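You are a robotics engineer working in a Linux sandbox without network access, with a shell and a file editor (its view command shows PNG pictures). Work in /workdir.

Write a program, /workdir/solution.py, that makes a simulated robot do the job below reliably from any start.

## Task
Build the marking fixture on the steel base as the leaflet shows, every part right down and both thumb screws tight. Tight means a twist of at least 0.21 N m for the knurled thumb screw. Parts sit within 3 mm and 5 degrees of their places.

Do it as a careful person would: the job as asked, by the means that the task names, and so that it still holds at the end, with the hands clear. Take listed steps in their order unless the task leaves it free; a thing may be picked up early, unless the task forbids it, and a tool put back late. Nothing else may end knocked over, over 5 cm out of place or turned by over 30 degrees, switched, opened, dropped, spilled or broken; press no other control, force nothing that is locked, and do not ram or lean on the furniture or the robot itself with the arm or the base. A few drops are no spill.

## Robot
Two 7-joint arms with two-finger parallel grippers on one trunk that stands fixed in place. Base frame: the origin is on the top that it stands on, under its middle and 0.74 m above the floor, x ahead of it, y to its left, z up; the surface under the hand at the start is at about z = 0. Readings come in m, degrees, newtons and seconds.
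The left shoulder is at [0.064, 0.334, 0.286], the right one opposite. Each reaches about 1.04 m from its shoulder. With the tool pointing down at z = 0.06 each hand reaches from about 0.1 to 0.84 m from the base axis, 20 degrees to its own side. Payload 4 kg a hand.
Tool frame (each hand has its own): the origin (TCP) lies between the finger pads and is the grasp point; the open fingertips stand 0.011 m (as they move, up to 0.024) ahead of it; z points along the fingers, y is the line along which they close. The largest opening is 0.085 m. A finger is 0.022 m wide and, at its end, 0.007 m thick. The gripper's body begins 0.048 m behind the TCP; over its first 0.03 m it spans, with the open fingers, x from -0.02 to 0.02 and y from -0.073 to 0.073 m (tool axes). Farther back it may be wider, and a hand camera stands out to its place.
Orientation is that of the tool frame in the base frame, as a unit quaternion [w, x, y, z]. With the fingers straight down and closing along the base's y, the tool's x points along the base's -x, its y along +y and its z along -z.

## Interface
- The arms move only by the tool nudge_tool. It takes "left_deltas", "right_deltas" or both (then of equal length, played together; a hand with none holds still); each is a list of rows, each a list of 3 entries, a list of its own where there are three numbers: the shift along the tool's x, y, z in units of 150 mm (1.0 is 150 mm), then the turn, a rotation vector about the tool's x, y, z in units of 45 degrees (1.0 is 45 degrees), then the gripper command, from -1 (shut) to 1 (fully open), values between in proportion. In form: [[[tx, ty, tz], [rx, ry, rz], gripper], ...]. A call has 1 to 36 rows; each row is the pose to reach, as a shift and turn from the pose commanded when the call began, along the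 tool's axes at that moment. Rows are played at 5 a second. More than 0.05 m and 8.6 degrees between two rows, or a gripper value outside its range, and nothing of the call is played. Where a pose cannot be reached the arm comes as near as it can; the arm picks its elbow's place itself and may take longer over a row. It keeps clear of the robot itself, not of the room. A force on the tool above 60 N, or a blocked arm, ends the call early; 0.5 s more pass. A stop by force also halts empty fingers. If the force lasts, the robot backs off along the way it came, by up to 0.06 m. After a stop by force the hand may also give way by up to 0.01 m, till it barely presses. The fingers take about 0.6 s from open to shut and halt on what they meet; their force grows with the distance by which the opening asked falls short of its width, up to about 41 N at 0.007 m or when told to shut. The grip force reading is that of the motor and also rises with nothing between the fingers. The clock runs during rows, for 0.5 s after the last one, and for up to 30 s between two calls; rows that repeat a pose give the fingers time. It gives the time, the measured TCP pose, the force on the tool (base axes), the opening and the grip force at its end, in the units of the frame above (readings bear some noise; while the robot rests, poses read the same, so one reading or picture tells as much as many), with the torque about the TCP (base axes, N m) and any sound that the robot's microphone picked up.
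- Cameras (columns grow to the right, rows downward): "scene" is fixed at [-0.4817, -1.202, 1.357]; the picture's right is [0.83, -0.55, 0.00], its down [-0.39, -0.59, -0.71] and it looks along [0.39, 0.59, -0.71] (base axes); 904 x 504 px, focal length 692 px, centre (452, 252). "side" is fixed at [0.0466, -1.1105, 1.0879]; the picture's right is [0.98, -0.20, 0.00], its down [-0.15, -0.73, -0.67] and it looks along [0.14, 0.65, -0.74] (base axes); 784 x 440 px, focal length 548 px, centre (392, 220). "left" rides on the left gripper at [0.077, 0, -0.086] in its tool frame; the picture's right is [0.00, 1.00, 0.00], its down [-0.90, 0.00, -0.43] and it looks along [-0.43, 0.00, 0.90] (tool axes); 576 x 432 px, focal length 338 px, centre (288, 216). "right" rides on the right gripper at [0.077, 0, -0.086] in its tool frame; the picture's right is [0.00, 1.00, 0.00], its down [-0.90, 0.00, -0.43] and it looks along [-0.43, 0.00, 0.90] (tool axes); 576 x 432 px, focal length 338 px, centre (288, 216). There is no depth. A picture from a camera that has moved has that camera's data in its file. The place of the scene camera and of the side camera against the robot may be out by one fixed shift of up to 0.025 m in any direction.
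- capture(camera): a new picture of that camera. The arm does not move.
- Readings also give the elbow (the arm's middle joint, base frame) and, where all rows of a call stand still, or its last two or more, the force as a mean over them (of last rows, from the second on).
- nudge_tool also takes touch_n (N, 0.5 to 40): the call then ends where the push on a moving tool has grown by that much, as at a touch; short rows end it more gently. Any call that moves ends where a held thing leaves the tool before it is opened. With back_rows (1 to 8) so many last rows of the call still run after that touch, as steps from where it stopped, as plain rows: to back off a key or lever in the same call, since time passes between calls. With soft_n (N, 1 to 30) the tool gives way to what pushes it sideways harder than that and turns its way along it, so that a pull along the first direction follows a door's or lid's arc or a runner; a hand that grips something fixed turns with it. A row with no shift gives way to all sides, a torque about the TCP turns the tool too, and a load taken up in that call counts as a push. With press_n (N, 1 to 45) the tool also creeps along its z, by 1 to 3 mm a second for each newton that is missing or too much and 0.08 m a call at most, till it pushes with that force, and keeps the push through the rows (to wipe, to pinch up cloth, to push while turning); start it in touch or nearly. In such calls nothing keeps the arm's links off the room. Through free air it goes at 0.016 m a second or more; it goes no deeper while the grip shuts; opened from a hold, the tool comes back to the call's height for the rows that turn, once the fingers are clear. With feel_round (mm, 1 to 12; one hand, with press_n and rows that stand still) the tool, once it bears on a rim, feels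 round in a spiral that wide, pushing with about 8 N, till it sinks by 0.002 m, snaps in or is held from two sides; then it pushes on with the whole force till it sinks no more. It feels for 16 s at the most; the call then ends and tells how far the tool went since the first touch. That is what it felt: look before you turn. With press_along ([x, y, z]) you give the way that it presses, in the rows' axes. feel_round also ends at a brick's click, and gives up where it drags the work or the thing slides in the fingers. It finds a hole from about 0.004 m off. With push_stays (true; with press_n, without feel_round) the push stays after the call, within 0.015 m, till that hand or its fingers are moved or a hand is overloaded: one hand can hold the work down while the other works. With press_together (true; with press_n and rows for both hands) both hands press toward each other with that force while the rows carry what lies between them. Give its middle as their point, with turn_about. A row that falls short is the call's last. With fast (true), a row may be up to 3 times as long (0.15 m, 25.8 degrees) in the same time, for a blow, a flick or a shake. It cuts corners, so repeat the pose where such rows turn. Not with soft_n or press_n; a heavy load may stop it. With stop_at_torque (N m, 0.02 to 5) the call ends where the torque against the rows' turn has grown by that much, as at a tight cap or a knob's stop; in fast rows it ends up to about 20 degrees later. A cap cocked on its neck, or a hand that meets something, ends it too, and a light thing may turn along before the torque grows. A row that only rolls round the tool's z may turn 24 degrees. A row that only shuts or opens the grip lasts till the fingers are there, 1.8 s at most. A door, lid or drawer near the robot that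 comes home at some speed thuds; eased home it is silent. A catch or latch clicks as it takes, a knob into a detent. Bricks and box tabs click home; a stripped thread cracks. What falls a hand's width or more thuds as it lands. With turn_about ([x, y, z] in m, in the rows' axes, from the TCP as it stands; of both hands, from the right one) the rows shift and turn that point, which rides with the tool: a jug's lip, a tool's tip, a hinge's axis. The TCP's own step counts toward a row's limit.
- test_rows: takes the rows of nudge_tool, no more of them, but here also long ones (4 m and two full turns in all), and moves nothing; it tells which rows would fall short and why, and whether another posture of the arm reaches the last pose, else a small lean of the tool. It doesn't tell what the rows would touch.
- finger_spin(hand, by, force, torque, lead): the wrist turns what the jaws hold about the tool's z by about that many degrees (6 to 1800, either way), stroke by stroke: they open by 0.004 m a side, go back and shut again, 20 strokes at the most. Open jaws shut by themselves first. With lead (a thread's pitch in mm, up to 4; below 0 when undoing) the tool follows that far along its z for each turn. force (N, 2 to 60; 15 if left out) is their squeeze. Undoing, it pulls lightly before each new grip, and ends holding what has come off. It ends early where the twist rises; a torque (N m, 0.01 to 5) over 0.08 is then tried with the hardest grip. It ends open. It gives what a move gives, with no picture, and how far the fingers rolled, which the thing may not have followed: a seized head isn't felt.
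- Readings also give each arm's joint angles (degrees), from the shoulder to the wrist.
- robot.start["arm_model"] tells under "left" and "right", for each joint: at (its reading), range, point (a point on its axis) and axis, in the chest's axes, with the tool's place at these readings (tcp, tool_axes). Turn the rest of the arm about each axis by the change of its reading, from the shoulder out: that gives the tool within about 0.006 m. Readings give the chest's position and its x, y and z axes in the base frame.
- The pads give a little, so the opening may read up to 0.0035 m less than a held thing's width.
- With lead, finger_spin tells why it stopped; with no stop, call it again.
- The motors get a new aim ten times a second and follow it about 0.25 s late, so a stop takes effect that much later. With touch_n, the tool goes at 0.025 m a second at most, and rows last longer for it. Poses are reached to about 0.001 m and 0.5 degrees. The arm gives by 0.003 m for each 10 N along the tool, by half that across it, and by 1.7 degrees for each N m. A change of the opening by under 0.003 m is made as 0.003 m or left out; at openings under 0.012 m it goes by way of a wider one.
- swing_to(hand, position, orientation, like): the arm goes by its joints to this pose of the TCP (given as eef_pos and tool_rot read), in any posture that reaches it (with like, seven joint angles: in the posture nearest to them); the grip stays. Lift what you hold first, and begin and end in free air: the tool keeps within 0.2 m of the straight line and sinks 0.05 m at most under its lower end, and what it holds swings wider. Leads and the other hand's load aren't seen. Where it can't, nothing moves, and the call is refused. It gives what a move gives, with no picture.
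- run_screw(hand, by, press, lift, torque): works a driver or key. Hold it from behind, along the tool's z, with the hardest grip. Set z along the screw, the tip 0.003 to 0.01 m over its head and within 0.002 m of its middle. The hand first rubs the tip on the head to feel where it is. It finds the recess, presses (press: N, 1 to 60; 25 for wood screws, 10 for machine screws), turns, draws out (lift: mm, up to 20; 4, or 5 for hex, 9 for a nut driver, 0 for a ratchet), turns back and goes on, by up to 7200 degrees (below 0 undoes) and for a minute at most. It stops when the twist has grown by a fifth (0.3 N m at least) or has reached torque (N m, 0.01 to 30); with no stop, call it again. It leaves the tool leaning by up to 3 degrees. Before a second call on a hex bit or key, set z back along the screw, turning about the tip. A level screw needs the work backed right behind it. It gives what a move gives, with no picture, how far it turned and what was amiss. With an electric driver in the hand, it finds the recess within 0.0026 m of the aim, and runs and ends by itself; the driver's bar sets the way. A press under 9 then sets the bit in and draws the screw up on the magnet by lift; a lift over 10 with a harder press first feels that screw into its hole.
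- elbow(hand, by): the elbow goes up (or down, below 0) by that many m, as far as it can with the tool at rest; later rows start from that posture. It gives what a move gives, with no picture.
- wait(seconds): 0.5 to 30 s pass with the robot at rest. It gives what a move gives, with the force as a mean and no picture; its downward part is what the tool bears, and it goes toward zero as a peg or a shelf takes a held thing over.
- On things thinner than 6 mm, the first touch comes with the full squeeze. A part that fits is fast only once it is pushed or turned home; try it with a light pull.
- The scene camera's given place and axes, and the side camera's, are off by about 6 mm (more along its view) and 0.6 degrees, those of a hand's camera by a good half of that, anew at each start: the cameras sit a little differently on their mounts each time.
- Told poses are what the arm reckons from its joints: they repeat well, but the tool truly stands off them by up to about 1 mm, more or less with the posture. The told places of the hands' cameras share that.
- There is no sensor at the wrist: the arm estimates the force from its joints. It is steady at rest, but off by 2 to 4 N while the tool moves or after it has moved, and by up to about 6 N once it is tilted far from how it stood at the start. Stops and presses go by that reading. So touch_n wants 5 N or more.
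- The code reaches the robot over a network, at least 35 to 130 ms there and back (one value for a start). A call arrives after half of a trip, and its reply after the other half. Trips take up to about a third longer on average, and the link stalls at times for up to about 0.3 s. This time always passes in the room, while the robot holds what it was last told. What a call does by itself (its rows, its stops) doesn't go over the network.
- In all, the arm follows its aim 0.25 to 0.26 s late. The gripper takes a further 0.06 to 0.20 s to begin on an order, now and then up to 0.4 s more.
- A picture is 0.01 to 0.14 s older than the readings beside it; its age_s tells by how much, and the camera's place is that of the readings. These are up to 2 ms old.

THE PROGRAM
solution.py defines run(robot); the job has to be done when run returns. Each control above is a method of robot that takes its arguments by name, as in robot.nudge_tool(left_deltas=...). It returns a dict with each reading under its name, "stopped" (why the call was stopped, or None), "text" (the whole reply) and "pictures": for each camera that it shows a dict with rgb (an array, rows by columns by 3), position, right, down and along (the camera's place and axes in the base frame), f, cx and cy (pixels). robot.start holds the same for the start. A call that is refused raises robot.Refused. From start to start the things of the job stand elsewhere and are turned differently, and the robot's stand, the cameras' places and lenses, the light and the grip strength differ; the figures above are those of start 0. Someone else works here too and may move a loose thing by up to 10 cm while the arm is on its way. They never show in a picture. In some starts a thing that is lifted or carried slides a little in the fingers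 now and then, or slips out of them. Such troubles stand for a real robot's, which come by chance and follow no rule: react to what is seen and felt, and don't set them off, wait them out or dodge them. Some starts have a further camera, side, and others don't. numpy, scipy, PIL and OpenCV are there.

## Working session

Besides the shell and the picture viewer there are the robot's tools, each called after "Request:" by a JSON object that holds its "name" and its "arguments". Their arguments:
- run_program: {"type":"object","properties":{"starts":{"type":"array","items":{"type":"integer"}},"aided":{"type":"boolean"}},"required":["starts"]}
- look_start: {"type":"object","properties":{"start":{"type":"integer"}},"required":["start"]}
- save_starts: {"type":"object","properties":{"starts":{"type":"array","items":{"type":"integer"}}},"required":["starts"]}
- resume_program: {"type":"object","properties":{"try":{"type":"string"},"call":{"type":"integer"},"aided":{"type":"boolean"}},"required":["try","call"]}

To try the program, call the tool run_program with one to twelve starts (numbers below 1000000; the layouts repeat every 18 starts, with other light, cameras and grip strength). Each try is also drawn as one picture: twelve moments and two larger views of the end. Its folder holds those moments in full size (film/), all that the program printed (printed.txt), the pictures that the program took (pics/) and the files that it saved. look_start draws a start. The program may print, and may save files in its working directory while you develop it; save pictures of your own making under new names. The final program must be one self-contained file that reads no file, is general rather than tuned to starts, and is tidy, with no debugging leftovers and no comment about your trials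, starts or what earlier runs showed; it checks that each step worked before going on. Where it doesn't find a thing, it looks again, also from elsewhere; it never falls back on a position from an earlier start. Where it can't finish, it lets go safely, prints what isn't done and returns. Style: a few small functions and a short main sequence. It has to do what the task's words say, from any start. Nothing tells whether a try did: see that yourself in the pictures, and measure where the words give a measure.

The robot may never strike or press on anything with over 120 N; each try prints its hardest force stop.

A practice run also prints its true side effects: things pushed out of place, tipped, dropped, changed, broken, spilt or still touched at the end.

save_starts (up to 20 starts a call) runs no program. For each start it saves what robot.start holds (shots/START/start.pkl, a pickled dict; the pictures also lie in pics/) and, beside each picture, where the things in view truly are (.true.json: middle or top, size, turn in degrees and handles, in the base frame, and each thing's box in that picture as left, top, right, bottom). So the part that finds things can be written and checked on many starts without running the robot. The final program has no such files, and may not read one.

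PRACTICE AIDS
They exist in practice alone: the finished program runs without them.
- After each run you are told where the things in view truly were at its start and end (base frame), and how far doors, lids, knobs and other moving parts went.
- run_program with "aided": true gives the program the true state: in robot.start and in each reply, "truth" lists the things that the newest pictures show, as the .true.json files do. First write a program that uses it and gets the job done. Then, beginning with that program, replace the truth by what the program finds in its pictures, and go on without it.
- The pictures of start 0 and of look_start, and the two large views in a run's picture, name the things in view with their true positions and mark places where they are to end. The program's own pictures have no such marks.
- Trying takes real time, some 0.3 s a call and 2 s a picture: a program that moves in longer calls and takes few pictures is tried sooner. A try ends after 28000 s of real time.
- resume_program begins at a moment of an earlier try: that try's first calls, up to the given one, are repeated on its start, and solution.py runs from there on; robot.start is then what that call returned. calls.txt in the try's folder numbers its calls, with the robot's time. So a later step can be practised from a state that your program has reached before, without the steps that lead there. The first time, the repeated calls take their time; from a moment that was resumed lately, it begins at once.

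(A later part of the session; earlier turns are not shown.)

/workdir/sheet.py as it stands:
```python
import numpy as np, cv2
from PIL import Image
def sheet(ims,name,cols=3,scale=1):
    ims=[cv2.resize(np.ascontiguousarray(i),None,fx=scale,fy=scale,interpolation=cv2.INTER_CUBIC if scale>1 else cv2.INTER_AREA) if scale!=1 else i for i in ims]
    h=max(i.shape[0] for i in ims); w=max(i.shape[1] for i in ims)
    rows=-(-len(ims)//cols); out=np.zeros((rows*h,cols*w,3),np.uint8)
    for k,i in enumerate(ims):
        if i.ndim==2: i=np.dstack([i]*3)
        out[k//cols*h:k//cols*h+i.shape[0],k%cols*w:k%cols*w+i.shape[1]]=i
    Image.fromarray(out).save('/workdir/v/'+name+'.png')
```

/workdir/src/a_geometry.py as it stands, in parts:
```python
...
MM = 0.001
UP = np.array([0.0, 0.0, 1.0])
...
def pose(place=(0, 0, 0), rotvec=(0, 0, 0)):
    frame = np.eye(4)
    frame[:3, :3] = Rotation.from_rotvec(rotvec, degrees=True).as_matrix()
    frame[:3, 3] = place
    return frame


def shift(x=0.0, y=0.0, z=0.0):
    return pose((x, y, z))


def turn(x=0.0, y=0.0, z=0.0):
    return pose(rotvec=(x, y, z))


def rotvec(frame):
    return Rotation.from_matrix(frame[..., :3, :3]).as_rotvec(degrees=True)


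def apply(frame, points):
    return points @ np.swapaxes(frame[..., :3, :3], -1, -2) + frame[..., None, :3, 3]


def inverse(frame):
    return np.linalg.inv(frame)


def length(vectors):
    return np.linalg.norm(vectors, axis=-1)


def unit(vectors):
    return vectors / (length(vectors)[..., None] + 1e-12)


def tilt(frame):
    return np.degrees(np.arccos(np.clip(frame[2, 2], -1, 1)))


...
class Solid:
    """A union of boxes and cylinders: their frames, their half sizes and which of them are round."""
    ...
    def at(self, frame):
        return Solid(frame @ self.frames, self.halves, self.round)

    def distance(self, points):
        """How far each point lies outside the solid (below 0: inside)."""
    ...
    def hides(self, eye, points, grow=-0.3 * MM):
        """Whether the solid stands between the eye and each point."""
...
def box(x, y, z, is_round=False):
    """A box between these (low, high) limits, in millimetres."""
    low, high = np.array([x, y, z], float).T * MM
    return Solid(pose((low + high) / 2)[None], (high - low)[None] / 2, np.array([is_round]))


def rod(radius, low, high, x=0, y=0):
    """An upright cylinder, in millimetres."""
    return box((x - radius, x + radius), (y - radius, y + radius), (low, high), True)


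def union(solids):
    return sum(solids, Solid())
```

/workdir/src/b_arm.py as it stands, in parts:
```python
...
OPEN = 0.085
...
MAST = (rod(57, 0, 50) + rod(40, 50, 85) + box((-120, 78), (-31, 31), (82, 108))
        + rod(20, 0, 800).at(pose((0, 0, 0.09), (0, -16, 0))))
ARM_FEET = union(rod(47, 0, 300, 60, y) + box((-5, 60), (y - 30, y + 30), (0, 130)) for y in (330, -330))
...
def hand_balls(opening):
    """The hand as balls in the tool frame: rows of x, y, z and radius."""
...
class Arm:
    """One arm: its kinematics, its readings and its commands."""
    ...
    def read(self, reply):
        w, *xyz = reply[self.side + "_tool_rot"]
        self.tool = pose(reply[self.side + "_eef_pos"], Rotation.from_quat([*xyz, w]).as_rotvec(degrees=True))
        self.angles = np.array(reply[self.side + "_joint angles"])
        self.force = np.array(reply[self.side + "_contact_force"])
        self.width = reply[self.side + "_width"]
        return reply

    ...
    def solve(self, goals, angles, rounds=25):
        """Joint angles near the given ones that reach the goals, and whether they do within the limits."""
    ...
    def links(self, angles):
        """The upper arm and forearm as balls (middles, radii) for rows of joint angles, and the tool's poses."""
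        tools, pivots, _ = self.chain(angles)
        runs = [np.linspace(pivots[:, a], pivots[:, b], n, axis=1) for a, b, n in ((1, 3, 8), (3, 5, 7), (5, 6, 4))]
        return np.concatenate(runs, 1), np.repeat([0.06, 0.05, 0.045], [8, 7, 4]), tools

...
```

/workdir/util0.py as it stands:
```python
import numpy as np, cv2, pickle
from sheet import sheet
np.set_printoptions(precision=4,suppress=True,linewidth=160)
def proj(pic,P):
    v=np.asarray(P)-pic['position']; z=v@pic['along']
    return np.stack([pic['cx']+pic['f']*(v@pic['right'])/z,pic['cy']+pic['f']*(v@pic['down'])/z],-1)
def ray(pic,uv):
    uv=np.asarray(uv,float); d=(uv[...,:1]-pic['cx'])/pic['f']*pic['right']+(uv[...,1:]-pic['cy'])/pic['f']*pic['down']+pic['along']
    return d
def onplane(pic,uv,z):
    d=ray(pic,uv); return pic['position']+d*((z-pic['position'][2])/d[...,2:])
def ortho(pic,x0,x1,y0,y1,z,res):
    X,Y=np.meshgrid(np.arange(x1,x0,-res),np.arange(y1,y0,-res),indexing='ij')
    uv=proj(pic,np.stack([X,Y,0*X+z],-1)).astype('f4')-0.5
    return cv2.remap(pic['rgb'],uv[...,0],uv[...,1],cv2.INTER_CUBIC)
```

View /workdir/v/survey.png

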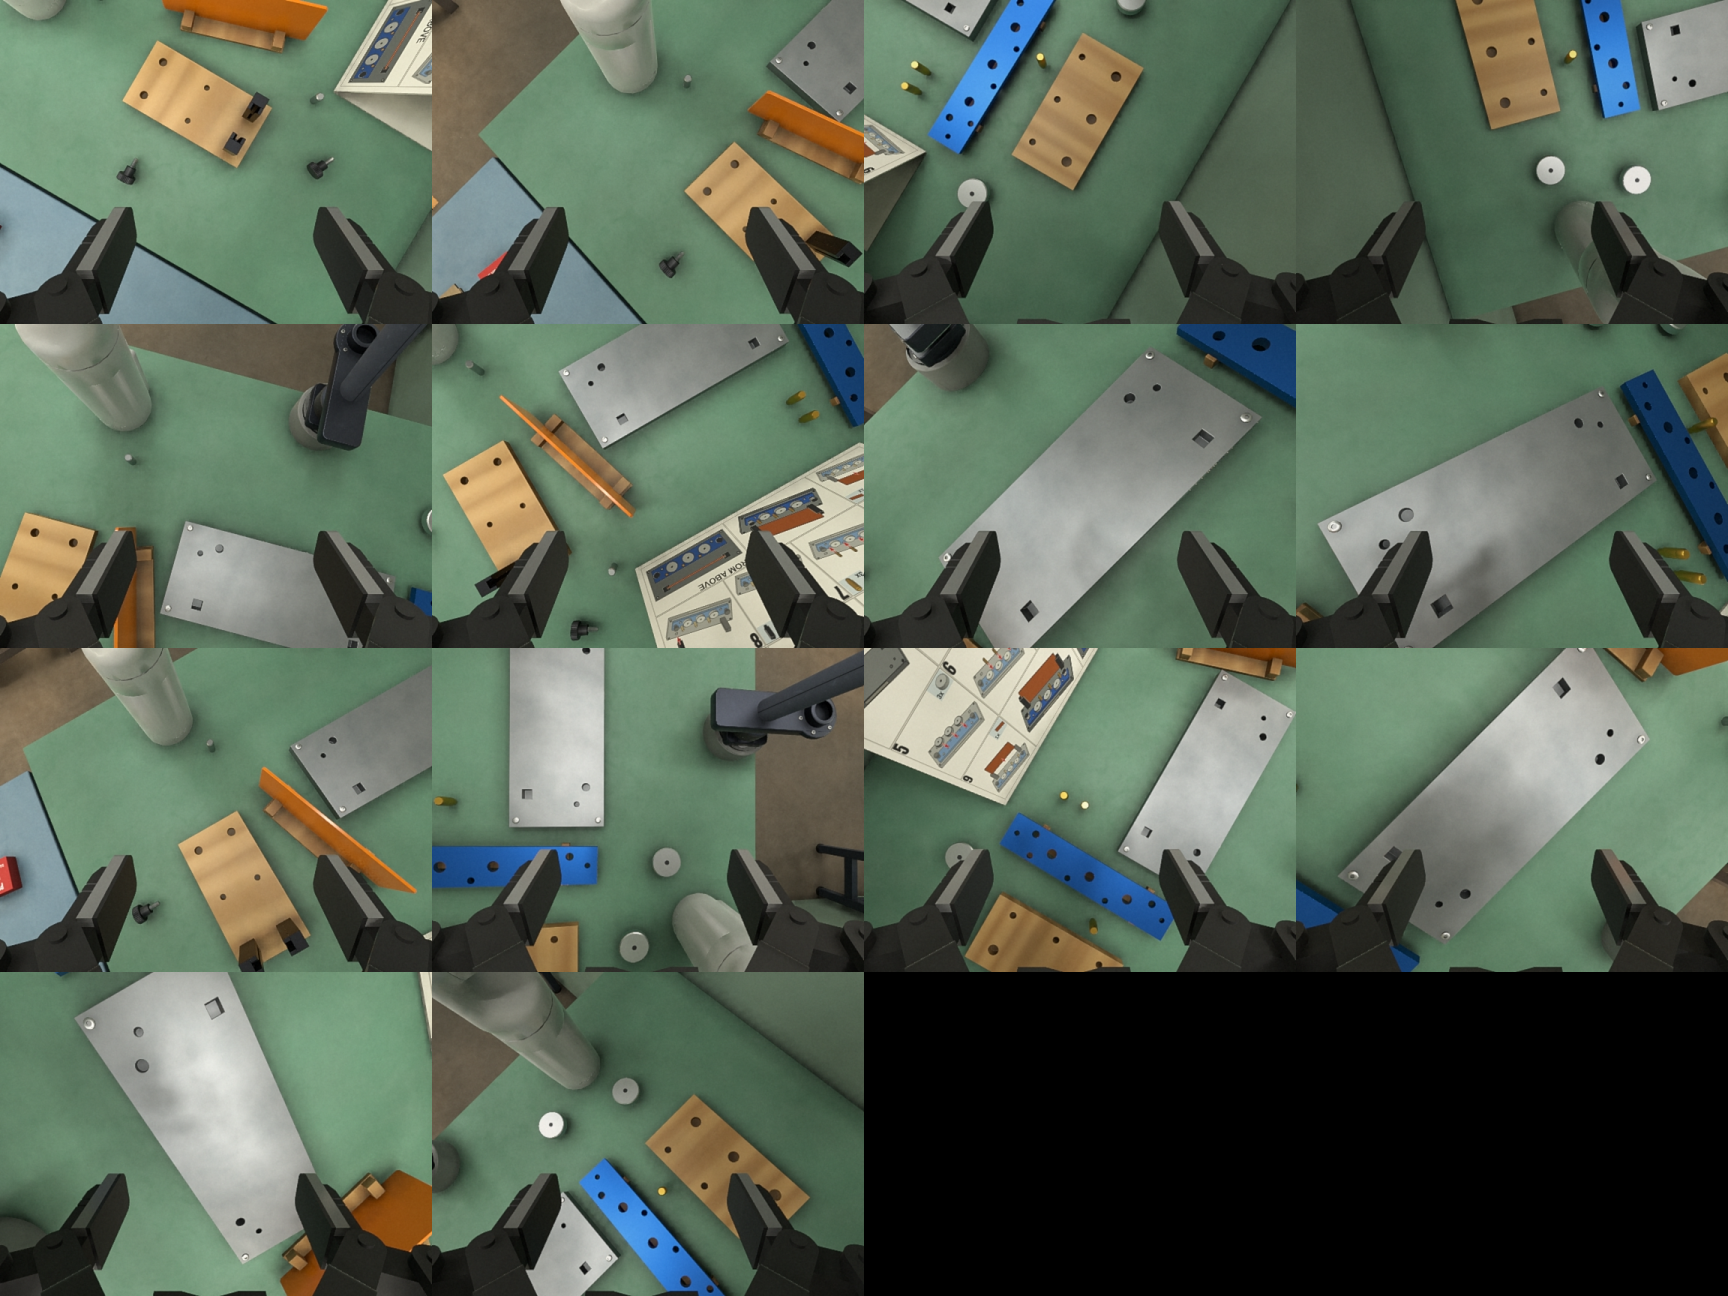

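```bash
cd /workdir && ls runs | head -40 && cat > crops.py <<'EOF'
from util0 import *
import glob
o=pickle.load(open('runs/006_start0/shots.pkl','rb'))
print(len(o))
T={'dowel':(0.411,-0.445,0.015),'screw':(0.445,-0.578,0.014),'post':(0.326,-0.48,0.05),'brass':(0.396,0.002,0.019),'spigot':(0.525,0.17,0.011)}
pics=[x[5] for x in o]
for f in glob.glob('runs/00[1-5]_start0/*.pkl'):
    try:
        q=pickle.load(open(f,'rb')); pics+=[x[5] for x in q if len(x)>5 and isinstance(x[5],dict)]
    except Exception as e: print(f,e)
ims=[]
for k,c in T.items():
    cand=[]
    for p in pics:
        uv=proj(p,np.array(c)); d=(np.array(c)-p['position'])@p['along']
        if d>0 and 40<uv[0]<536 and 40<uv[1]<330: cand.append((d,uv,p))
    cand.sort(key=lambda c:c[0])
    for d,uv,p in (cand*4)[:4]:
        r=int(338*(0.06 if k=='post' else 0.035)/d)
        ims.append(cv2.resize(cv2.getRectSubPix(p['rgb'],(2*r,2*r),tuple(map(float,uv))),(300,300),interpolation=cv2.INTER_CUBIC))
    print(k,[round(c[0],2) for c in cand[:4]])
sheet(ims,'crops',cols=4)
EOF
python crops.py
```

```text
002_start6
003_start0
005_start0
006_start0
007_start8
008_start0
008_start8
009_start1
009_start2
009_start3
009_start4
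009_start5
009_start6
009_start7
009_start9
010_start10
010_start11
010_start12
010_start13
010_start14
010_start15
010_start16
010_start17
18
dowel [np.float64(0.17), np.float64(0.28)]
screw [np.float64(0.16), np.float64(0.16), np.float64(0.22)]
post [np.float64(0.08), np.float64(0.19), np.float64(0.21)]
brass [np.float64(0.16), np.float64(0.28), np.float64(0.32)]
spigot [np.float64(0.17), np.float64(0.26)]
```

View /workdir/v/crops.png

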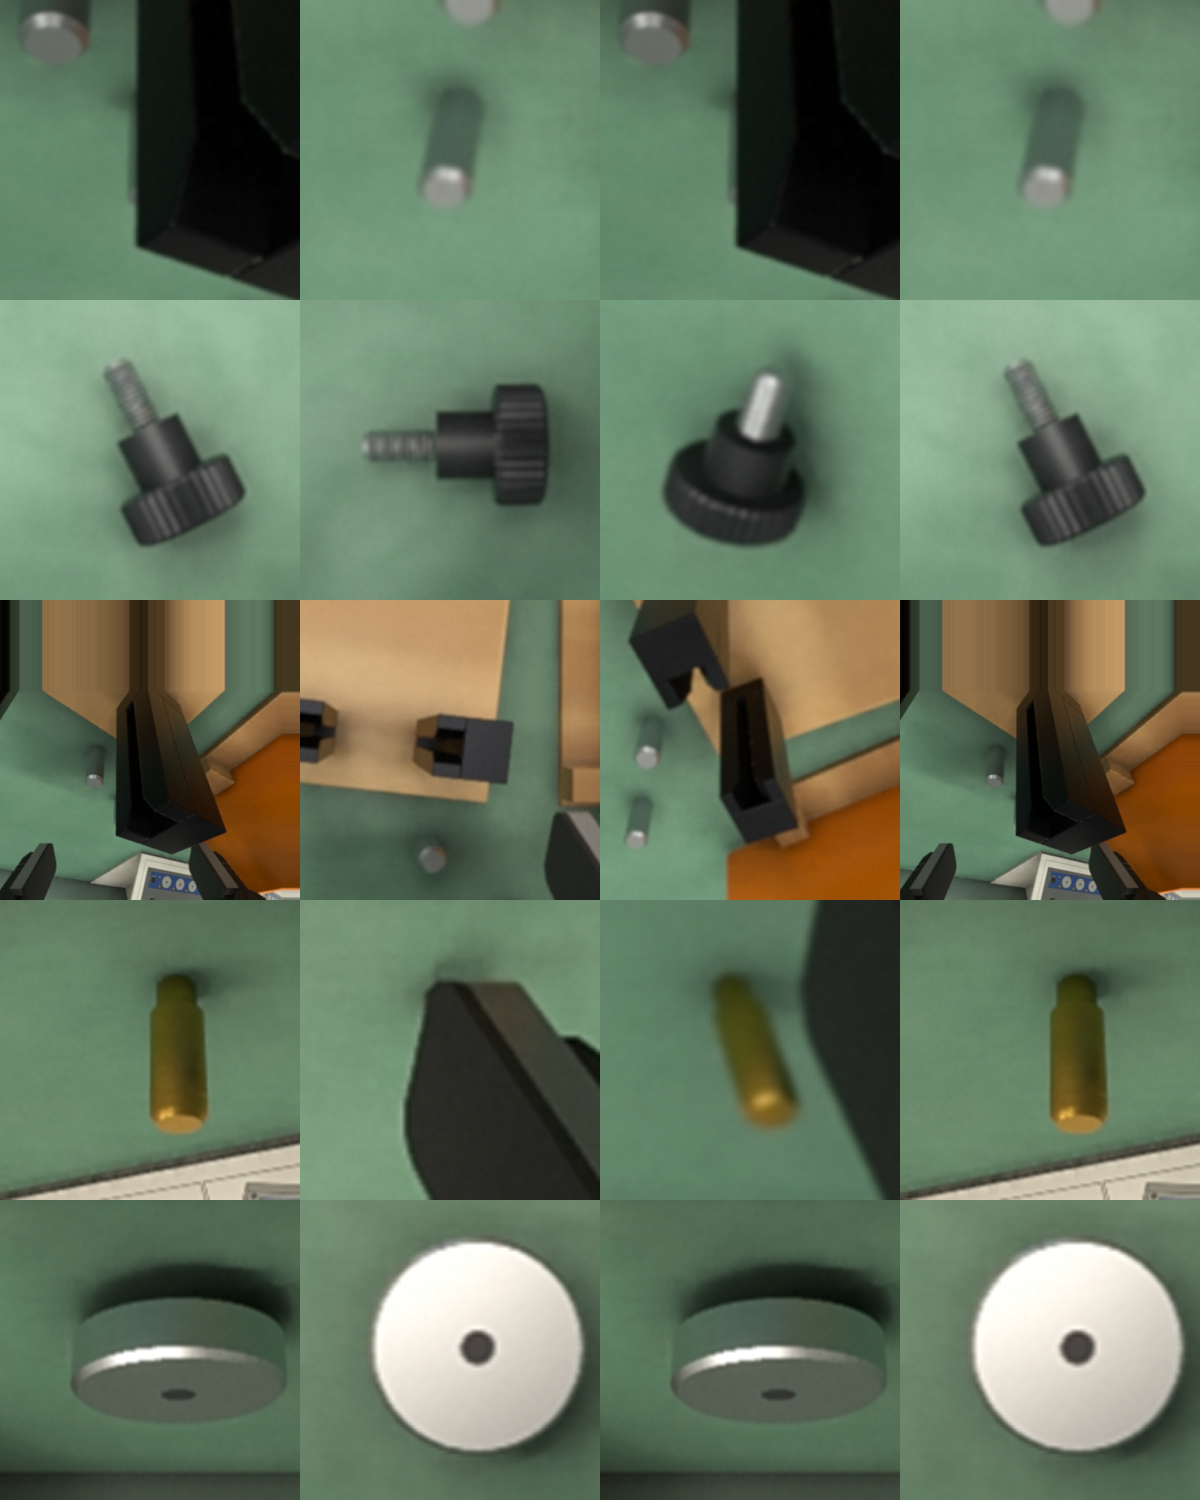

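```bash
cd /workdir && cat > src/c_things.py <<'EOF'
# ---------------------------------------------------------------- the things

# Colours as limits of log red/green, log blue/green and log brightness, each against the bench top.
STEEL = ((0.12, 0.02, -0.45), (0.36, 0.3, 3))
BLACK = ((0.05, -0.15, -5), (0.6, 0.4, -0.45))
BRASS = ((0.0, -3, -1.5), (0.6, -0.36, 3))
WOOD = ((0.38, -0.35, -0.8), (0.62, -0.05, 1))
ORANGE = ((0.62, -3, -2), (3, -0.4, 2))
BLUE = ((-3, 0.3, -2), (-0.2, 3, 2))


@dataclass(eq=False)
class Kind:
    """A shape with its foot at the origin, the part of it that shows its colour, and the lines on its faces."""
    name: str
    colour: tuple
    solid: Solid
    coloured: Solid = None
    marks: Solid = field(default_factory=Solid)
    headings: range = range(1)


@dataclass(eq=False)
class Thing:
    kind: Kind
    frame: np.ndarray

    def solid(self):
        return self.kind.solid.at(self.frame)


def rims(radius, height, places):
    return union(rod(radius, height, height, x, y) for x, y in places)


SCREW_HOLES, DOWEL_HOLES, POST_HOLES = ([(x, y), (x, -y)] for x, y in ((-28, 135), (-42, 108), (45, 120)))
SPIGOT_HOLES, PIN_HOLES = [(-28, y) for y in (70, 0, -70)], [(-8, y) for y in (41, -29, -99)]

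BASE = Kind("steel base", STEEL, box((-70, 70), (-170, 170), (0, 18)), None,
            rims(4.1, 18, SCREW_HOLES) + rims(6.2, 18, DOWEL_HOLES)
            + union(box((x - 7.2, x + 7.2), (y - 7.2, y + 7.2), (18, 18)) for x, y in POST_HOLES), range(-20, 21, 4))
PLATE = Kind("nest plate", BLUE, box((-29, 29), (-150, 150), (0, 10)), None,
             (rims(4.2, 10, SCREW_HOLES) + rims(6.2, 10, DOWEL_HOLES) + rims(8, 10, SPIGOT_HOLES)
              + rims(5, 10, PIN_HOLES)).at(shift(x=28 * MM)), range(0, 360, 4))
SHIELD = Kind("beam shield", ORANGE, box((-2, 2), (-116, 116), (0, 85)), headings=range(0, 180, 3))
DOWEL = Kind("dowel", STEEL, rod(6, 1.5, 28.5) + rod(4.5, 0, 30), rod(6, 28, 30))
SCREW = Kind("thumb screw", BLACK, rod(3, 0, 16) + rod(7.5, 16, 28.5) + rod(14, 28.5, 40.5),
             rod(7.5, 16, 28.5) + rod(14, 28.5, 40.5))
SPIGOT = Kind("spigot", STEEL, rod(7.8, 0, 9) + rod(24, 9.5, 20.5) + rod(22.5, 20, 22), rod(23, 20, 22),
              rims(4, 22, [(0, 0)]))
PIN = Kind("brass pin", BRASS, rod(4.8, 0, 9) + rod(6.5, 9, 37) + rod(5.5, 36, 38))
POST = Kind("grooved post", BLACK, box((-7, 7), (-7, 7), (0, 12)) + box((-12, 12), (-10, 10), (12, 85)),
            headings=range(0, 360, 15))
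SCREW_BLOCK = Kind("screw block", WOOD, box((-55, 55), (-105, 105), (0, 16)), headings=range(0, 180, 5))
SPIGOT_BLOCK = Kind("spigot block", WOOD, box((-57.5, 57.5), (-115, 115), (0, 16)), headings=range(0, 180, 5))
LEAFLET = Kind("leaflet", STEEL, box((0, 2), (-210, 210), (0, 297)).at(pose((-0.0965, 0, 0.002), (0, 27, 0))),
               headings=range(-20, 21, 4))


EOF
cat > src/d_vision.py <<'EOF'
# ---------------------------------------------------------------- seeing

class View:
    """A picture from a hand's camera, without the pixels that the robot itself may cover."""

    def __init__(self, picture, arm, robot_balls):
        self.arm, self.focal = arm, picture["f"]
        self.middle = np.array([picture["cx"], picture["cy"]]) - 0.5
        self.told = pose(picture["position"], rotvec(np.array([picture[k] for k in ("right", "down", "along")]).T))
        self.rgb = cv2.GaussianBlur(picture["rgb"].astype(np.float32), (0, 0), 0.7)
        red, green, blue = np.moveaxis(np.log(self.rgb + 4), -1, 0)
        tint = np.dstack([red - green, blue - green, green])
        bench = (tint[..., 0] < -0.12) & (tint[..., 1] < -0.05) & (green > 4)
        if bench.mean() > 0.02:
            arm.bench_tint = np.median(tint[bench], axis=0)
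        self.tint, self.masks = (tint - arm.bench_tint).astype(np.float32), {}
        self.free = np.ones(green.shape, np.float32)
        pixels, depths = self.project(robot_balls[:, :3])
        for pixel, depth, radius in zip(pixels, depths, robot_balls[:, 3]):
            if depth > 0.03:
                cv2.circle(self.free, pixel.astype(int).tolist(), int(self.focal * (1.2 * radius + 3 * MM) / depth), 0, -1)

    @property
    def camera(self):
        return self.told @ pose(self.arm.mount_error[:3], np.degrees(self.arm.mount_error[3:]))

    def project(self, points):
        camera = self.camera
        local = (points - camera[:3, 3]) @ camera[:3, :3]
        return self.middle + self.focal * local[..., :2] / np.maximum(local[..., 2:], 1e-3), local[..., 2]

    def sample(self, image, points):
        """The image's values where these points lie in it; 0 beyond its borders."""
        pixels = self.project(points.reshape(-1, 3))[0].astype(np.float32)
        rows = np.resize(pixels, (len(pixels) // 1024 + 1, 1024, 2))
        values = cv2.remap(image, rows, None, cv2.INTER_LINEAR).reshape(-1, *image.shape[2:])
        return values[:len(pixels)].reshape(points.shape[:-1] + image.shape[2:])

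    def sees(self, points, scene):
        seen = self.sample(self.free, points) > 0.99
        seen[seen] = ~scene.hides(self.camera[:3, 3], points[seen])
        return seen

    def mask(self, colour):
        if colour not in self.masks:
            self.masks[colour] = np.dstack([cv2.inRange(self.tint, *colour) / np.float32(255) * self.free, self.free])
        return self.masks[colour]


def coloured_share(colour, points, middles, views, scene):
    """For rows of points, each about one of the middles: how much the views agree that they have this colour."""
    sums = np.zeros(points.shape[:-1] + (2,))
    for view in views:
        seen = view.sees(middles, scene)
        sums[seen] += view.sample(view.mask(colour), points[seen])
    return sums[..., 0] / (sums[..., 1] + 0.2)


def probes(solid):
    """Points in the solid, and as many in a band around it as seen from above."""
    chance = np.random.default_rng(0)
    which = chance.choice(len(solid.halves), 1500, p=solid.halves.prod(1) / solid.halves.prod(1).sum())
    points = apply(solid.frames[which], (solid.halves[which] * chance.uniform(-1, 1, (1500, 3)))[:, None])[:, 0]
    inner = points[solid.distance(points) < 0]
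    band = 4 * MM + solid.halves.max() / 12
    outer = inner + band * unit(chance.normal(size=inner.shape) * (1, 1, 0))
    outer = outer[~solid.hides(10 * UP, outer - 0.1 * UP, band / 3)]
    return np.array([np.resize(inner, (48, 3)), np.resize(outer, (48, 3))])


def sweep(kind, stances, places, views, scene):
    """For each place: how well the kind's colour fills its shape and ends there, and the pose where it does so best."""
    scores, frames = [], []
    for stance in stances:
        points = probes((kind.coloured or kind.solid).at(stance))
        middle = (kind.coloured or kind.solid).at(stance).frames[:, :3, 3].mean(0)
        offsets = places - middle * (1, 1, 0)
        shares = coloured_share(kind.colour, points + offsets[:, None, None], middle + offsets, views, scene).mean(-1)
        scores.append(shares[:, 0] - shares[:, 1])
        frames.append(stance + np.pad(offsets[..., None], ((0, 0), (0, 1), (3, 0))))
    return np.max(scores, 0), np.array(frames)[np.argmax(scores, 0), np.arange(len(places))]


def edges(solid, eye):
    """Points along the solid's edges and outlines as seen from the eye, and the way that each runs."""
    lines = []
    for frame, half, is_round in zip(solid.frames, solid.halves, solid.round):
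        if is_round:
            x, y, _ = apply(inverse(frame), eye[None])[0]
            sides = np.arctan2(y, x) + np.arccos(min(1, half[0] / np.hypot(x, y))) * np.array([1, -1])
            unit_lines = [[(np.cos(a), np.sin(a), 0), UP] for a in sides] + [
                [(np.cos(a), np.sin(a), z), (-0.13 * np.sin(a), 0.13 * np.cos(a), 0)]
                for a in np.arange(24) * np.pi / 12 for z in (1, -1)]
        else:
            unit_lines = [[np.roll((0, a, b), k), np.roll((1, 0, 0), k)]
                          for k in range(3) for a in (1, -1) for b in (1, -1)]
        lines.append(np.unique(np.array(unit_lines) * half, axis=0) @ frame[:3, :3].T + [frame[:3, 3], (0, 0, 0)])
    middles, ways = np.concatenate(lines).swapaxes(0, 1)
    counts = np.minimum(np.ceil(length(ways) / (1.5 * MM)), 14).astype(int)
    shares = np.concatenate([(2 * np.arange(n) + 1) / n - 1 for n in counts[counts > 0]])
    middles, ways = np.repeat(middles, counts, 0), np.repeat(ways, counts, 0)
    return middles + 0.9 * shares[:, None] * ways, unit(ways)


def match(thing, view, scene, reach):
    """The thing's edge points in view: their places, the way across each, how far off an edge shows, how strongly, and the pixel's size."""
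    eye = view.camera[:3, 3]
    points, ways = edges((thing.kind.solid + thing.kind.marks).at(thing.frame), eye)
    across = np.cross(unit(points - eye), ways)
    seen = view.sees(points, scene + thing.solid()) & (length(across) > 0.15)
    points, across = points[seen], unit(across[seen])
    pixel = length(thing.frame[:3, 3] - eye) / view.focal
    steps = np.arange(-int(4 * max(reach / pixel, 1.5)) - 3, int(4 * max(reach / pixel, 1.5)) + 4) * pixel / 4
    lines = points[:, None] + steps[:, None] * across[:, None]
    colours, free = view.sample(view.rgb, lines), view.sample(view.free, lines).min(1) > 0.99
    slopes = length(colours[:, 6:] - colours[:, :-6]) / (15 + 0.1 * colours.mean((1, 2)))[:, None]
    peaks = np.where((slopes[:, 1:-1] >= slopes[:, 2:]) & (slopes[:, 1:-1] >= slopes[:, :-2]), slopes[:, 1:-1], 0)
    best = (np.sqrt(peaks) * (1 - 0.6 * (steps[4:-4] / steps[-4]) ** 2)).argmax(1)
    strength = np.minimum(peaks[np.arange(len(best)), best], 1)
    return points[free], across[free], steps[4:-4][best][free], strength[free], pixel


def motion(points, across, frame):
    """How far each point moves across its edge for small shifts along the frame's axes and turns about them."""
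    return np.hstack([across @ frame[:3, :3], np.cross(points - frame[:3, 3], across) @ frame[:3, :3]])


def fit(thing, views, scene, slack, axes=np.eye(4), reach=5 * MM, calibrate=None):
    """Moves the thing till its edges lie on those in the views, and tells which share of them does.

    Slack is how far it may be off along the axes (mm) and about them (degrees).
    With an arm to calibrate, the way that its camera is mounted is fitted too."""
    slack = np.r_[np.multiply(slack[:3], MM), np.radians(slack[3:]), np.repeat([3 * MM, 0.007] if calibrate else [1e-9] * 2, 3)]
    change, start = np.r_[np.zeros(6), calibrate.mount_error if calibrate else np.zeros(6)], thing.frame
    pivot = pose(thing.solid().frames[:, :3, 3].mean(0), rotvec(axes))
    for reach in reach * np.array([1, 0.8, 0.6, 0.4, 0.3, 0.2, 0.2]):
        rows, offs, strengths, pixels = [], [], [], []
        for view in views:
            points, across, off, strength, pixel = match(thing, view, scene, reach)
            rows.append(np.hstack([motion(points, across, pivot), -motion(points, across, view.camera)]) / pixel)
            offs.append(off / pixel), strengths.append(strength), pixels.append(np.full(len(off), pixel))
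        rows, offs, strengths, pixels = (np.concatenate(each) for each in (rows, offs, strengths, pixels))
        step, spread = np.zeros(12), np.maximum(0.4 * reach / pixels, 0.5)
        for _ in range(6):
            weights = strengths / (1 + ((rows @ step - offs) / spread) ** 2) / spread ** 2 / 4
            step = np.linalg.solve(rows.T * weights @ rows + np.diag(slack ** -2), rows.T * weights @ offs - change / slack ** 2)
        change += step
        thing.frame = pivot @ pose(change[:3], np.degrees(change[3:6])) @ inverse(pivot) @ start
        if calibrate:
            calibrate.mount_error = change[6:]
    return (strengths * (abs(rows @ step - offs) < np.maximum(1, 0.7 * MM / pixels))).sum() / (len(offs) + 10)


EOF
cat > dv.py <<'EOF'
"""offline harness"""
import pickle,time,sys
from sheet import sheet
for f in ('a_geometry','b_arm','c_things','d_vision'): exec(compile(open(f'/workdir/src/{f}.py').read(),f,'exec'))
np.set_printoptions(precision=4,suppress=True,linewidth=170)
class R: pass
def balls_of(arm,angles,tool,width):
    m,r,t=arm.links(angles[None]); hb=hand_balls(width)
    return np.vstack([np.c_[m[0],r],np.c_[apply(tool if tool is not None else t[0],hb[:,:3]),hb[:,3]]])
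def load(L):
    d=pickle.load(open(f'/workdir/data/survey{L}.pkl','rb')); r=R(); r.start=d['start']
    arms={s:Arm(r,s) for s in('left','right')}
    views=[]
    for v in d['views']:
        a=arms[v['side']]; o=arms['left' if v['side']=='right' else 'right']
        views.append(View(v['pic'],a,np.vstack([balls_of(a,v['angles'],v['tool'],v['width']),balls_of(o,v['other'],None,OPEN)])))
    return arms,views,d['truth']
def draw(view,things,scene=Solid(),k=2,crop=None):
    im=np.clip(view.rgb*(0.6+0.4*view.free[...,None]),0,255).astype('u1'); im=cv2.resize(im,None,fx=k,fy=k,interpolation=cv2.INTER_CUBIC)
    for t in things:
        p,_=edges((t.kind.solid+t.kind.marks).at(t.frame),view.camera[:3,3]); p=p[view.sees(p,scene+t.solid())]
        for u in view.project(p)[0]: cv2.circle(im,((u+0.5)*k-0.5).round().astype(int).tolist(),1,(255,0,0),-1)
    if crop is not None:
        u,d=view.project(crop[0][None]); r=int(k*view.focal*crop[1]/d[0]); im=cv2.resize(cv2.getRectSubPix(im,(2*r,2*r),tuple(map(float,(u[0]+0.5)*k))),(400,400),interpolation=cv2.INTER_AREA)
    return im
def grid(x0,x1,y0,y1,s): return np.array([(x,y,0) for x in np.arange(x0,x1,s) for y in np.arange(y0,y1,s)])
EOF
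cat > t_base.py <<'EOF'
from dv import *
out={}
for L in range(18):
    arms,views,truth=load(L); t=time.time()
    sc,fr=sweep(BASE,[turn(z=a) for a in (-8,-4,0,4,8)],grid(0.1,0.45,-0.3,0.3,0.01),views[9:10],MAST)
    f0=fr[sc.argmax()]; s=f'{L} {sc.max():.2f} {f0[:2,3]}'
    for side,a in arms.items():
        b=Thing(BASE,f0); vs=[v for v in views if v.arm is a]
        fit(b,vs,MAST,(20,20,1,.1,.1,5),reach=0.015,calibrate=a)
        q=fit(b,vs,MAST,(20,20,3,.1,.1,5),reach=0.004,calibrate=a)
        s+=f' | {q:.2f} {(b.frame[:3,3]*1000).round(1)} {rotvec(b.frame)[2]:.2f} m{(a.mount_error*np.repeat([1000,57.3],3)).round(1)}'
        out[L,side]=(b.frame,a.mount_error)
    print(s,f'{time.time()-t:.1f}')
pickle.dump(out,open('data/cal.pkl','wb'))
EOF
python t_base.py
```

```text
0 0.68 [ 0.19 -0.15] | 0.97 [ 190.8 -154.3   -0.6] 0.04 m[-6.3 -1.5 -0.1  0.   0.  -0.1] | 0.94 [ 191.9 -155.6    0.7] -0.05 m[-1.6  0.9 -0.4  0.1  0.1  0.2] 0.7
1 0.61 [0.29 0.06] | 0.94 [289.9  44.6  -1.3] -0.05 m[ 4.5 -0.4 -0.9  0.1 -0.4 -0.3] | 0.96 [292.2  44.7   0.6] -0.05 m[-2.1 -2.3  4.2 -0.1  0.  -0. ] 0.6
2 0.66 [ 0.3  -0.04] | 0.95 [290.7 -54.1  -0.8] -0.05 m[-2.4 -0.2  4.1  0.  -0.1 -0. ] | 0.96 [292.2 -55.1   0.6] -0.01 m[-0.9 -1.7  6.3 -0.   0.2 -0.2] 0.6
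3 0.68 [0.29 0.  ] | 0.95 [291.6  -4.3   0.6] -0.04 m[ 2.3  1.1 -0.8 -0.1 -0.2 -0.4] | 0.94 [291.   -4.9   1.2] 0.00 m[ 0.9 -2.1 -3.  -0.4 -0.5 -0.5] 0.6
4 0.60 [ 0.29 -0.05] | 0.97 [293.1 -56.1  -0.2] -0.04 m[-1.1 -2.3 -3.9 -0.1  0.5 -0.2] | 0.96 [291.9 -55.1   0.7] 0.07 m[ 4.4  1.3 -5.5  0.4  0.1 -0.2] 0.6
5 0.68 [0.29 0.  ] | 0.97 [292.5  -6.4  -1.3] -0.01 m[ 1.4  0.2 -6.7  0.2  0.2  0. ] | 0.95 [292.   -4.7   1.9] -0.06 m[-3.3 -2.1  0.2 -0.4 -0.  -0.1] 0.6
6 0.62 [ 0.3  -0.05] | 0.96 [293.2 -55.1   0.3] 0.01 m[-3.3  0.9 -2.1  0.1  0.1  0.1] | 0.95 [291.2 -55.8   0.7] 0.02 m[ 1.4 -2.6  0.3  0.1 -0.  -0.2] 0.6
7 0.51 [ 0.29 -0.06] | 0.31 [291.6 -68.8  -1.4] -0.12 m[-3.8 -2.9 -5.4 -0.4  0.3  0.1] | 0.24 [294.3 -63.1   0.1] -0.41 m[ 3.5  0.6  1.3  0.2 -0.1  0.3] 0.6
8 0.63 [0.29 0.05] | 0.96 [292.7  45.7  -0.5] 0.05 m[ 0.6 -0.5  1.2  0.5 -0.   0.1] | 0.96 [291.2  44.9   0.8] -0.01 m[-1.   0.8 -0.  -0.8 -0.1  0.2] 0.6
9 0.53 [0.29 0.01] | 0.25 [288.5   8.8  -1.1] -0.09 m[ 0.  -3.   0.6  0.5 -0.2 -0. ] | 0.30 [292.4   2.6   0.1] -0.03 m[ 0.2 -1.4  1.5  0.   0.1  0.2] 0.6
10 0.62 [ 0.29 -0.05] | 0.95 [292.6 -54.3  -0.4] -0.03 m[ 2.7  0.1 -6.6 -0.4  0.1 -0.1] | 0.96 [291.1 -55.2   0.4] 0.09 m[-0.1 -0.5  1.6  0.1 -0.5 -0.4] 0.7
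11 0.55 [ 0.26 -0.1 ] | 0.95 [ 240.8 -105.1   -1.1] -0.01 m[-1.8 -0.2  0.3 -0.   0.1 -0. ] | 0.27 [ 253.8 -105.6   -0.4] 5.43 m[-1.8 -0.9  0.6  0.2  0.1  0.1] 0.7
12 0.61 [ 0.29 -0.03] | 0.31 [291.6 -23.9   0. ] -0.06 m[ 1.7  1.5  3.3  0.1  0.  -0.1] | 0.19 [289.4 -30.5   2.8] -3.85 m[-0.7 -0.1  1.7  0.4 -0.3  0.3] 0.6
13 0.73 [0.24 0.09] | 0.96 [242.8  94.8   0.4] -0.06 m[ 0.5 -1.1  4.9  0.  -0.2  0.1] | 0.97 [240.7  95.4   0.2] 0.04 m[ 2.   0.   3.1  0.1 -0.5  0.1] 0.6
14 0.55 [0.29 0.05] | 0.96 [293.3  44.8   0.5] -0.00 m[ 0.4 -1.3  4.1 -0.4  0.1 -0.2] | 0.95 [291.1  45.8   0.6] 0.05 m[-3.1  0.8 -5.8 -0.4  0.2 -0.5] 0.6
15 0.73 [0.24 0.1 ] | 0.95 [242.3  96.    1.6] -0.09 m[ 0.1 -1.2  0.9 -0.4 -0.1  0.3] | 0.95 [242.1  95.6   1. ] 0.03 m[ 0.7  1.9  1.8  0.  -0.1 -0.1] 0.6
16 0.68 [0.24 0.01] | 0.96 [241.8  -4.   -1.1] -0.04 m[-1.1 -1.8  2.8  0.1 -0.3 -0.1] | 0.95 [241.4  -4.4   0.5] 0.17 m[ 2.3  2.4 -1.4 -0.1 -0.2  0.1] 0.7
17 0.66 [0.29 0.05] | 0.95 [291.1  45.5  -0.2] -0.03 m[ 5.   0.9  2.1  0.1 -0.  -0. ] | 0.94 [291.7  44.5   0.5] -0.01 m[-0.5 -1.4  2.1 -0.1  0.2  0.1] 0.7
```

```bash
cd /workdir && cat > t_leaf.py <<'EOF'
from dv import *
cal=pickle.load(open('data/cal.pkl','rb'))
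ims=[]
for L in (5,0,13):
    arms,views,truth=load(L)
    for s,a in arms.items(): a.mount_error=cal[L,s][1]
    t=[t for t in truth if 'leaflet' in t['name']][0]; print(t)
    th=Thing(LEAFLET,pose((*t['centre'][:2],0),(0,0,t['yaw']+90)))
    for i in (0,2,5,10): ims.append(draw(views[i],[th],k=1))
sheet(ims,'leaf',cols=4,scale=0.85)
EOF
python t_leaf.py
```

```text
{'name': 'fixture leaflet', 'centre': [0.654, -0.019, 0.133], 'size': [0.42, 0.193, 0.265], 'yaw': -91.0, 'tilt': 0, 'foot_top_z': [0.0, 0.265]}
{'name': 'fixture leaflet', 'centre': [0.598, -0.145, 0.133], 'size': [0.42, 0.193, 0.265], 'yaw': -90.0, 'tilt': 0, 'foot_top_z': [0.0, 0.265]}
{'name': 'fixture leaflet', 'centre': [0.632, 0.051, 0.133], 'size': [0.42, 0.193, 0.265], 'yaw': -86.0, 'tilt': 0, 'foot_top_z': [0.0, 0.265]}
```

View /workdir/v/leaf.png

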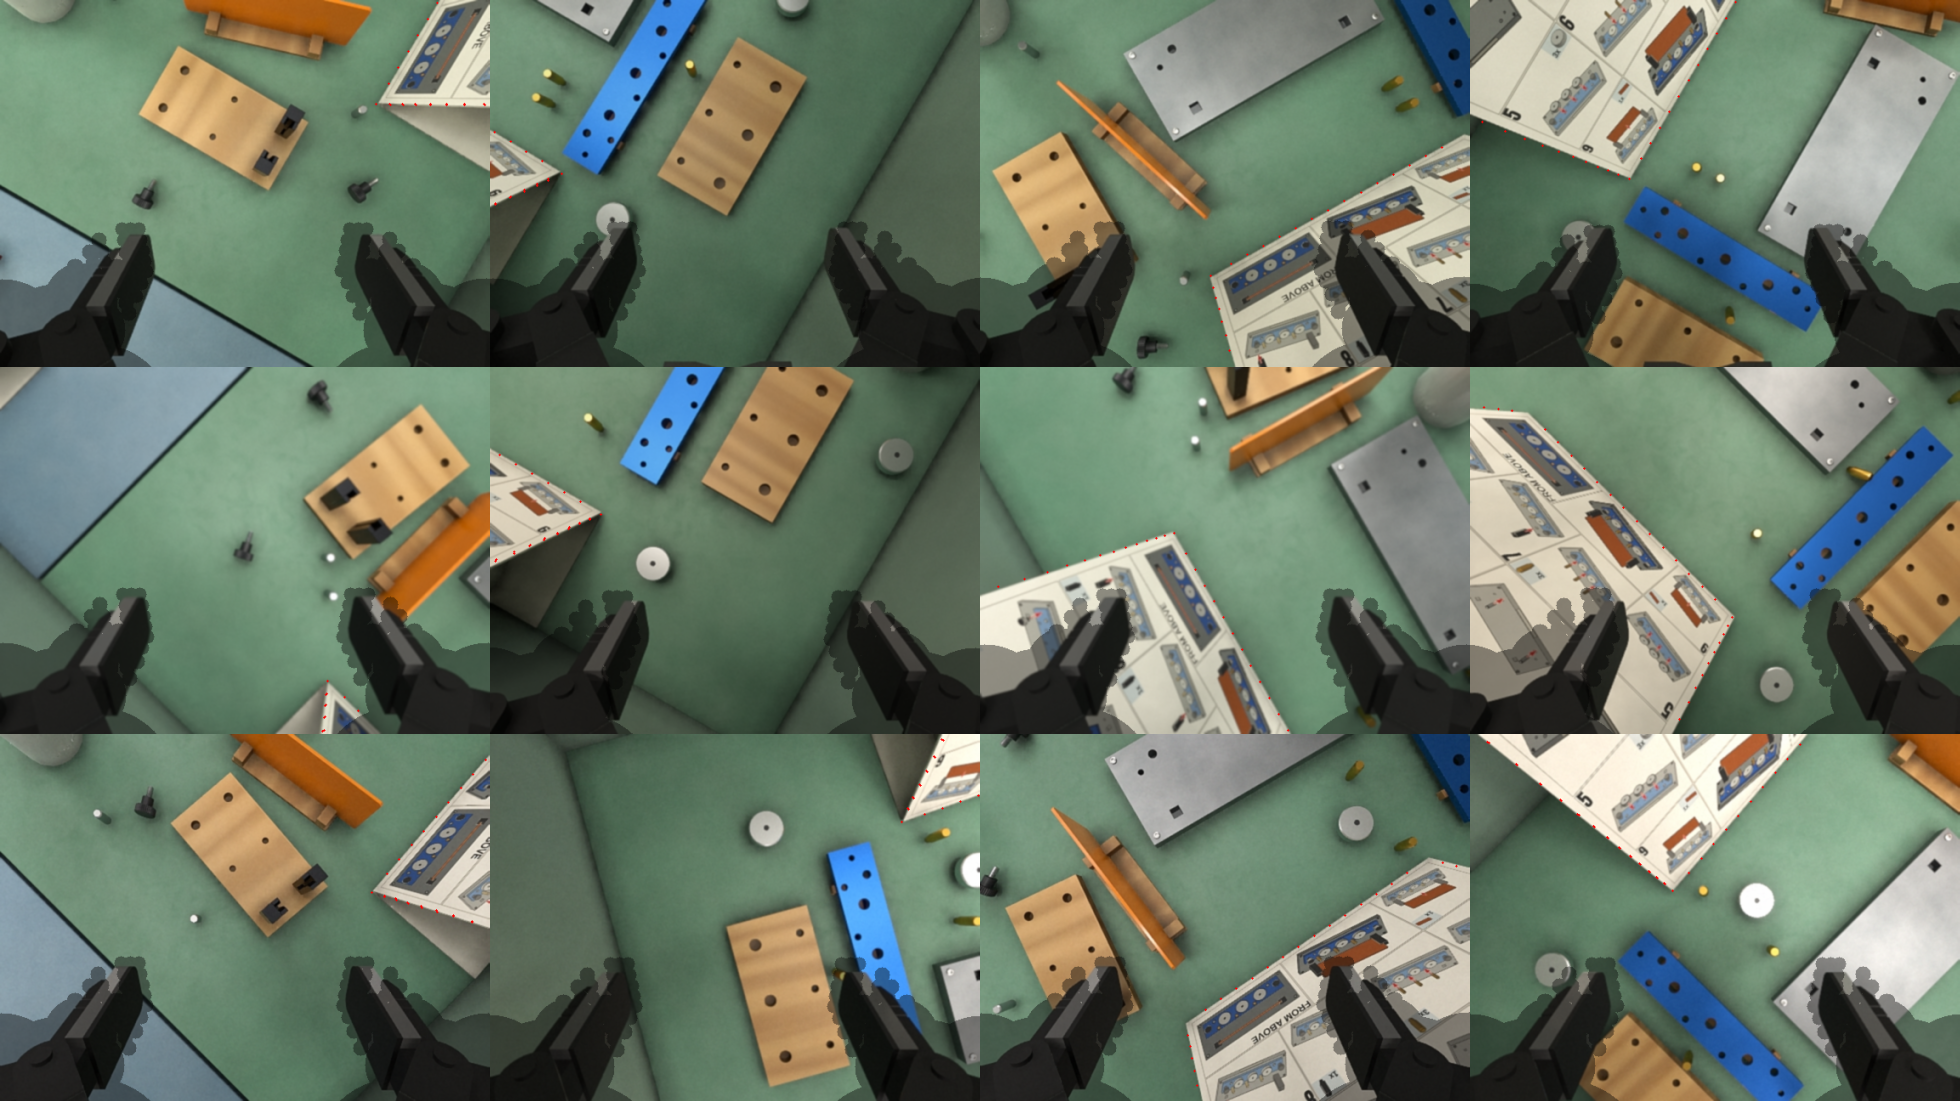

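```bash
cd /workdir && python - <<'EOF'
import re
s=open('src/c_things.py').read()
s=s.replace('''    headings: range = range(1)
''','''    stances: list = None
''')
s=s.replace('''def rims(''','''def headed(height, headings):
    """The stances of a thing that stands with its foot at this height (mm)."""
    return [pose((0, 0, height * MM), (0, 0, heading)) for heading in headings]


def rims(''')
s=s.replace('range(-20, 21, 4))\nPLATE','headed(0, range(-12, 13, 4)))\nPLATE')
s=s.replace('range(0, 360, 4))','headed(12, range(0, 180, 4)))')
s=s.replace('headings=range(0, 180, 3)','stances=headed(6, range(0, 180, 4))')
s=s.replace('headings=range(0, 360, 15)','stances=headed(4, range(0, 180, 15))')
s=s.replace('headings=range(0, 180, 5)','stances=headed(0, range(0, 180, 6))')
s=s[:s.index('LEAFLET =')]+'''CARD = box((0, 2), (-210, 210), (0, 297)).at(pose((-0.0965, 0, 0.002), (0, 27, 0)))
LEAFLET = Kind("leaflet", STEEL, CARD + box((-96.5, 96.5), (-210, 210), (0, 2)), CARD, stances=headed(0, range(-16, 17, 4)))
PLATE_REST = Kind("plate rest", WOOD, box((-33, 33), (-106, 106), (0, 12)))
SHIELD_REST = Kind("shield rest", WOOD, box((-28, 28), (-85, 85), (0, 19)))


'''
open('src/c_things.py','w').write(s)
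s=open('src/d_vision.py').read()
s=s.replace('''        pixels, depths = self.project(robot_balls''','''        self.free[-12:] = 0
        pixels, depths = self.project(robot_balls''')
s+='''def lowest(solid):
    """The height of the solid's lowest point."""
    x, y, z = (abs(solid.frames[:, 2, :3]) * solid.halves).T
    return (solid.frames[:, 2, 3] - z - np.where(solid.round, np.hypot(x, y), x + y)).min()


def resting(kind, frame):
    """The pose turned like this one, in which the kind touches the bench."""
    return shift(z=-lowest(kind.solid.at(frame))) @ frame


def leanings(kind, tilts, stride):
    return [resting(kind, turn(z=heading) @ turn(y=lean)) for lean in tilts
            for heading in np.linspace(0, 360, 1 + int(np.sin(np.radians(lean)) * 360 / stride), endpoint=False)]


def grid(middle, reach, stride):
    xs, ys = (np.arange(at - span, at + span + stride / 2, stride) for at, span in zip(middle, np.broadcast_to(reach, 2)))
    return np.array([(x, y, 0) for x in xs for y in ys])


def find(kind, views, scene, middle, reach, count=1):
    """The things of this kind that the views show within reach of the middle."""
    stances = kind.stances or leanings(kind, (0, 90), 30)
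    coloured = kind.coloured or kind.solid
    stride = 3 * MM + coloured.halves.max() / 30
    places = grid(middle, reach, stride)
    points = places[:, None] + [(0, 0, coloured.at(stance).frames[:, 2, 3].mean()) for stance in (stances[0], stances[-1])]
    places = places[coloured_share(kind.colour, points, points[:, 0], views, scene).max(1) > 0.4]
    scores, frames = sweep(kind, stances, places, views, scene)
    found = []
    for _ in range(count + 3):
        if len(found) == count or not (scores > 0.2).any():
            break
        best = scores.argmax()
        thing = Thing(kind, frames[best])
        support = fit(thing, views, scene, (10, 10, 3, 0.2, 0.2, 10) if kind.stances else (5, 5, 3, 10, 10, 10), reach=1.5 * stride)
        thing.dbg = (scores[best], support)
        scores[length(places - places[best]) < 4 * stride] = 0
        if support > 0.3:
            found.append(thing)
            scene += thing.solid()
            scores[thing.solid().distance(places + coloured.at(frames[best]).frames[:, 2, 3].mean() * UP) < 5 * MM] = 0
    return found


'''
open('src/d_vision.py','w').write(s)
EOF
cat > t_find.py <<'EOF'
from dv import *
NAMES={PLATE:'blue nest',SHIELD:'orange',DOWEL:'dowel',SCREW:'knurled',SPIGOT:'round sp',PIN:'brass',POST:'grooved',SCREW_BLOCK:'screw block',SPIGOT_BLOCK:'spigot block',LEAFLET:'fixture'}
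def centre(t):
    s=t.kind.solid; lo=(s.frames[:,2,3]-s.halves[:,2]).min(); hi=(s.frames[:,2,3]+s.halves[:,2]).max()
    return (t.frame@[0,0,(lo+hi)/2,1])[:3]
if __name__=='__main__':
  cal={}
  for L in map(int,sys.argv[1:]):
    arms,views,truth=load(L); t=time.time(); scene=MAST+ARM_FEET
    b=find(BASE,views,scene,(0.3,0),(0.2,0.3))[0]
    for side,a in arms.items():
        vs=[v for v in views if v.arm is a]
        fit(b,vs,scene,(20,20,1,.1,.1,5),reach=0.012,calibrate=a); q=fit(b,vs,scene,(20,20,1,.1,.1,5),reach=0.004,calibrate=a); cal[L,side]=(b.frame,a.mount_error)
    scene+=b.solid(); things=[b]; s=f'L{L} base {b.frame[:2,3]} {q:.2f}'
    bx,by=b.frame[:2,3]
    for kind,n in ((LEAFLET,1),(SHIELD,1),(PLATE,1),(SCREW_BLOCK,1),(SPIGOT_BLOCK,1),(POST,2),(SPIGOT,3),(SCREW,2),(PIN,3),(DOWEL,2)):
        t0=time.time()
        mid,reach=(bx+0.08,by-0.02),(0.42,0.62)
        if kind is SCREW_BLOCK: mid,reach=(bx+0.08,by-0.32),(0.42,0.32)
        if kind is LEAFLET: mid,reach=(bx+0.35,by),(0.15,0.2)
        f=find(kind,views,scene,mid,reach,n); things+=f; scene+=union(x.solid() for x in f)
        tr=[x for x in truth if x['name'].startswith(NAMES[kind])]
        s+=f'\n  {kind.name[:9]:9} {time.time()-t0:.1f}s '+('MISSING ' if len(f)<n else '')
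        for x in f:
            k=min(tr,key=lambda k:length(centre(x)-k['centre'])); e=(centre(x)-k['centre'])*1000
            s+=f"[{x.dbg[0]:.2f} {x.dbg[1]:.2f} e{length(e[:2]):.1f},{e[2]:.0f} t{tilt(x.frame):.0f}/{k['tilt']}{' BAD' if length(e)>5 else ''}]"
    print(s)
    pickle.dump((cal[L,'left'],cal[L,'right'],[(x.kind.name,x.frame) for x in things]),open(f'data/found{L}.pkl','wb'))
EOF
python t_find.py 5 0
```

```text
Traceback (most recent call last):
  File "/workdir/t_find.py", line 10, in <module>
    b=find(BASE,views,scene,(0.3,0),(0.2,0.3))[0]
      ~~~~^^^^^^^^^^^^^^^^^^^^^^^^^^^^^^^^^^^^
  File "d_vision", line 181, in find
TypeError: grid() missing 2 required positional arguments: 'y1' and 's'
```

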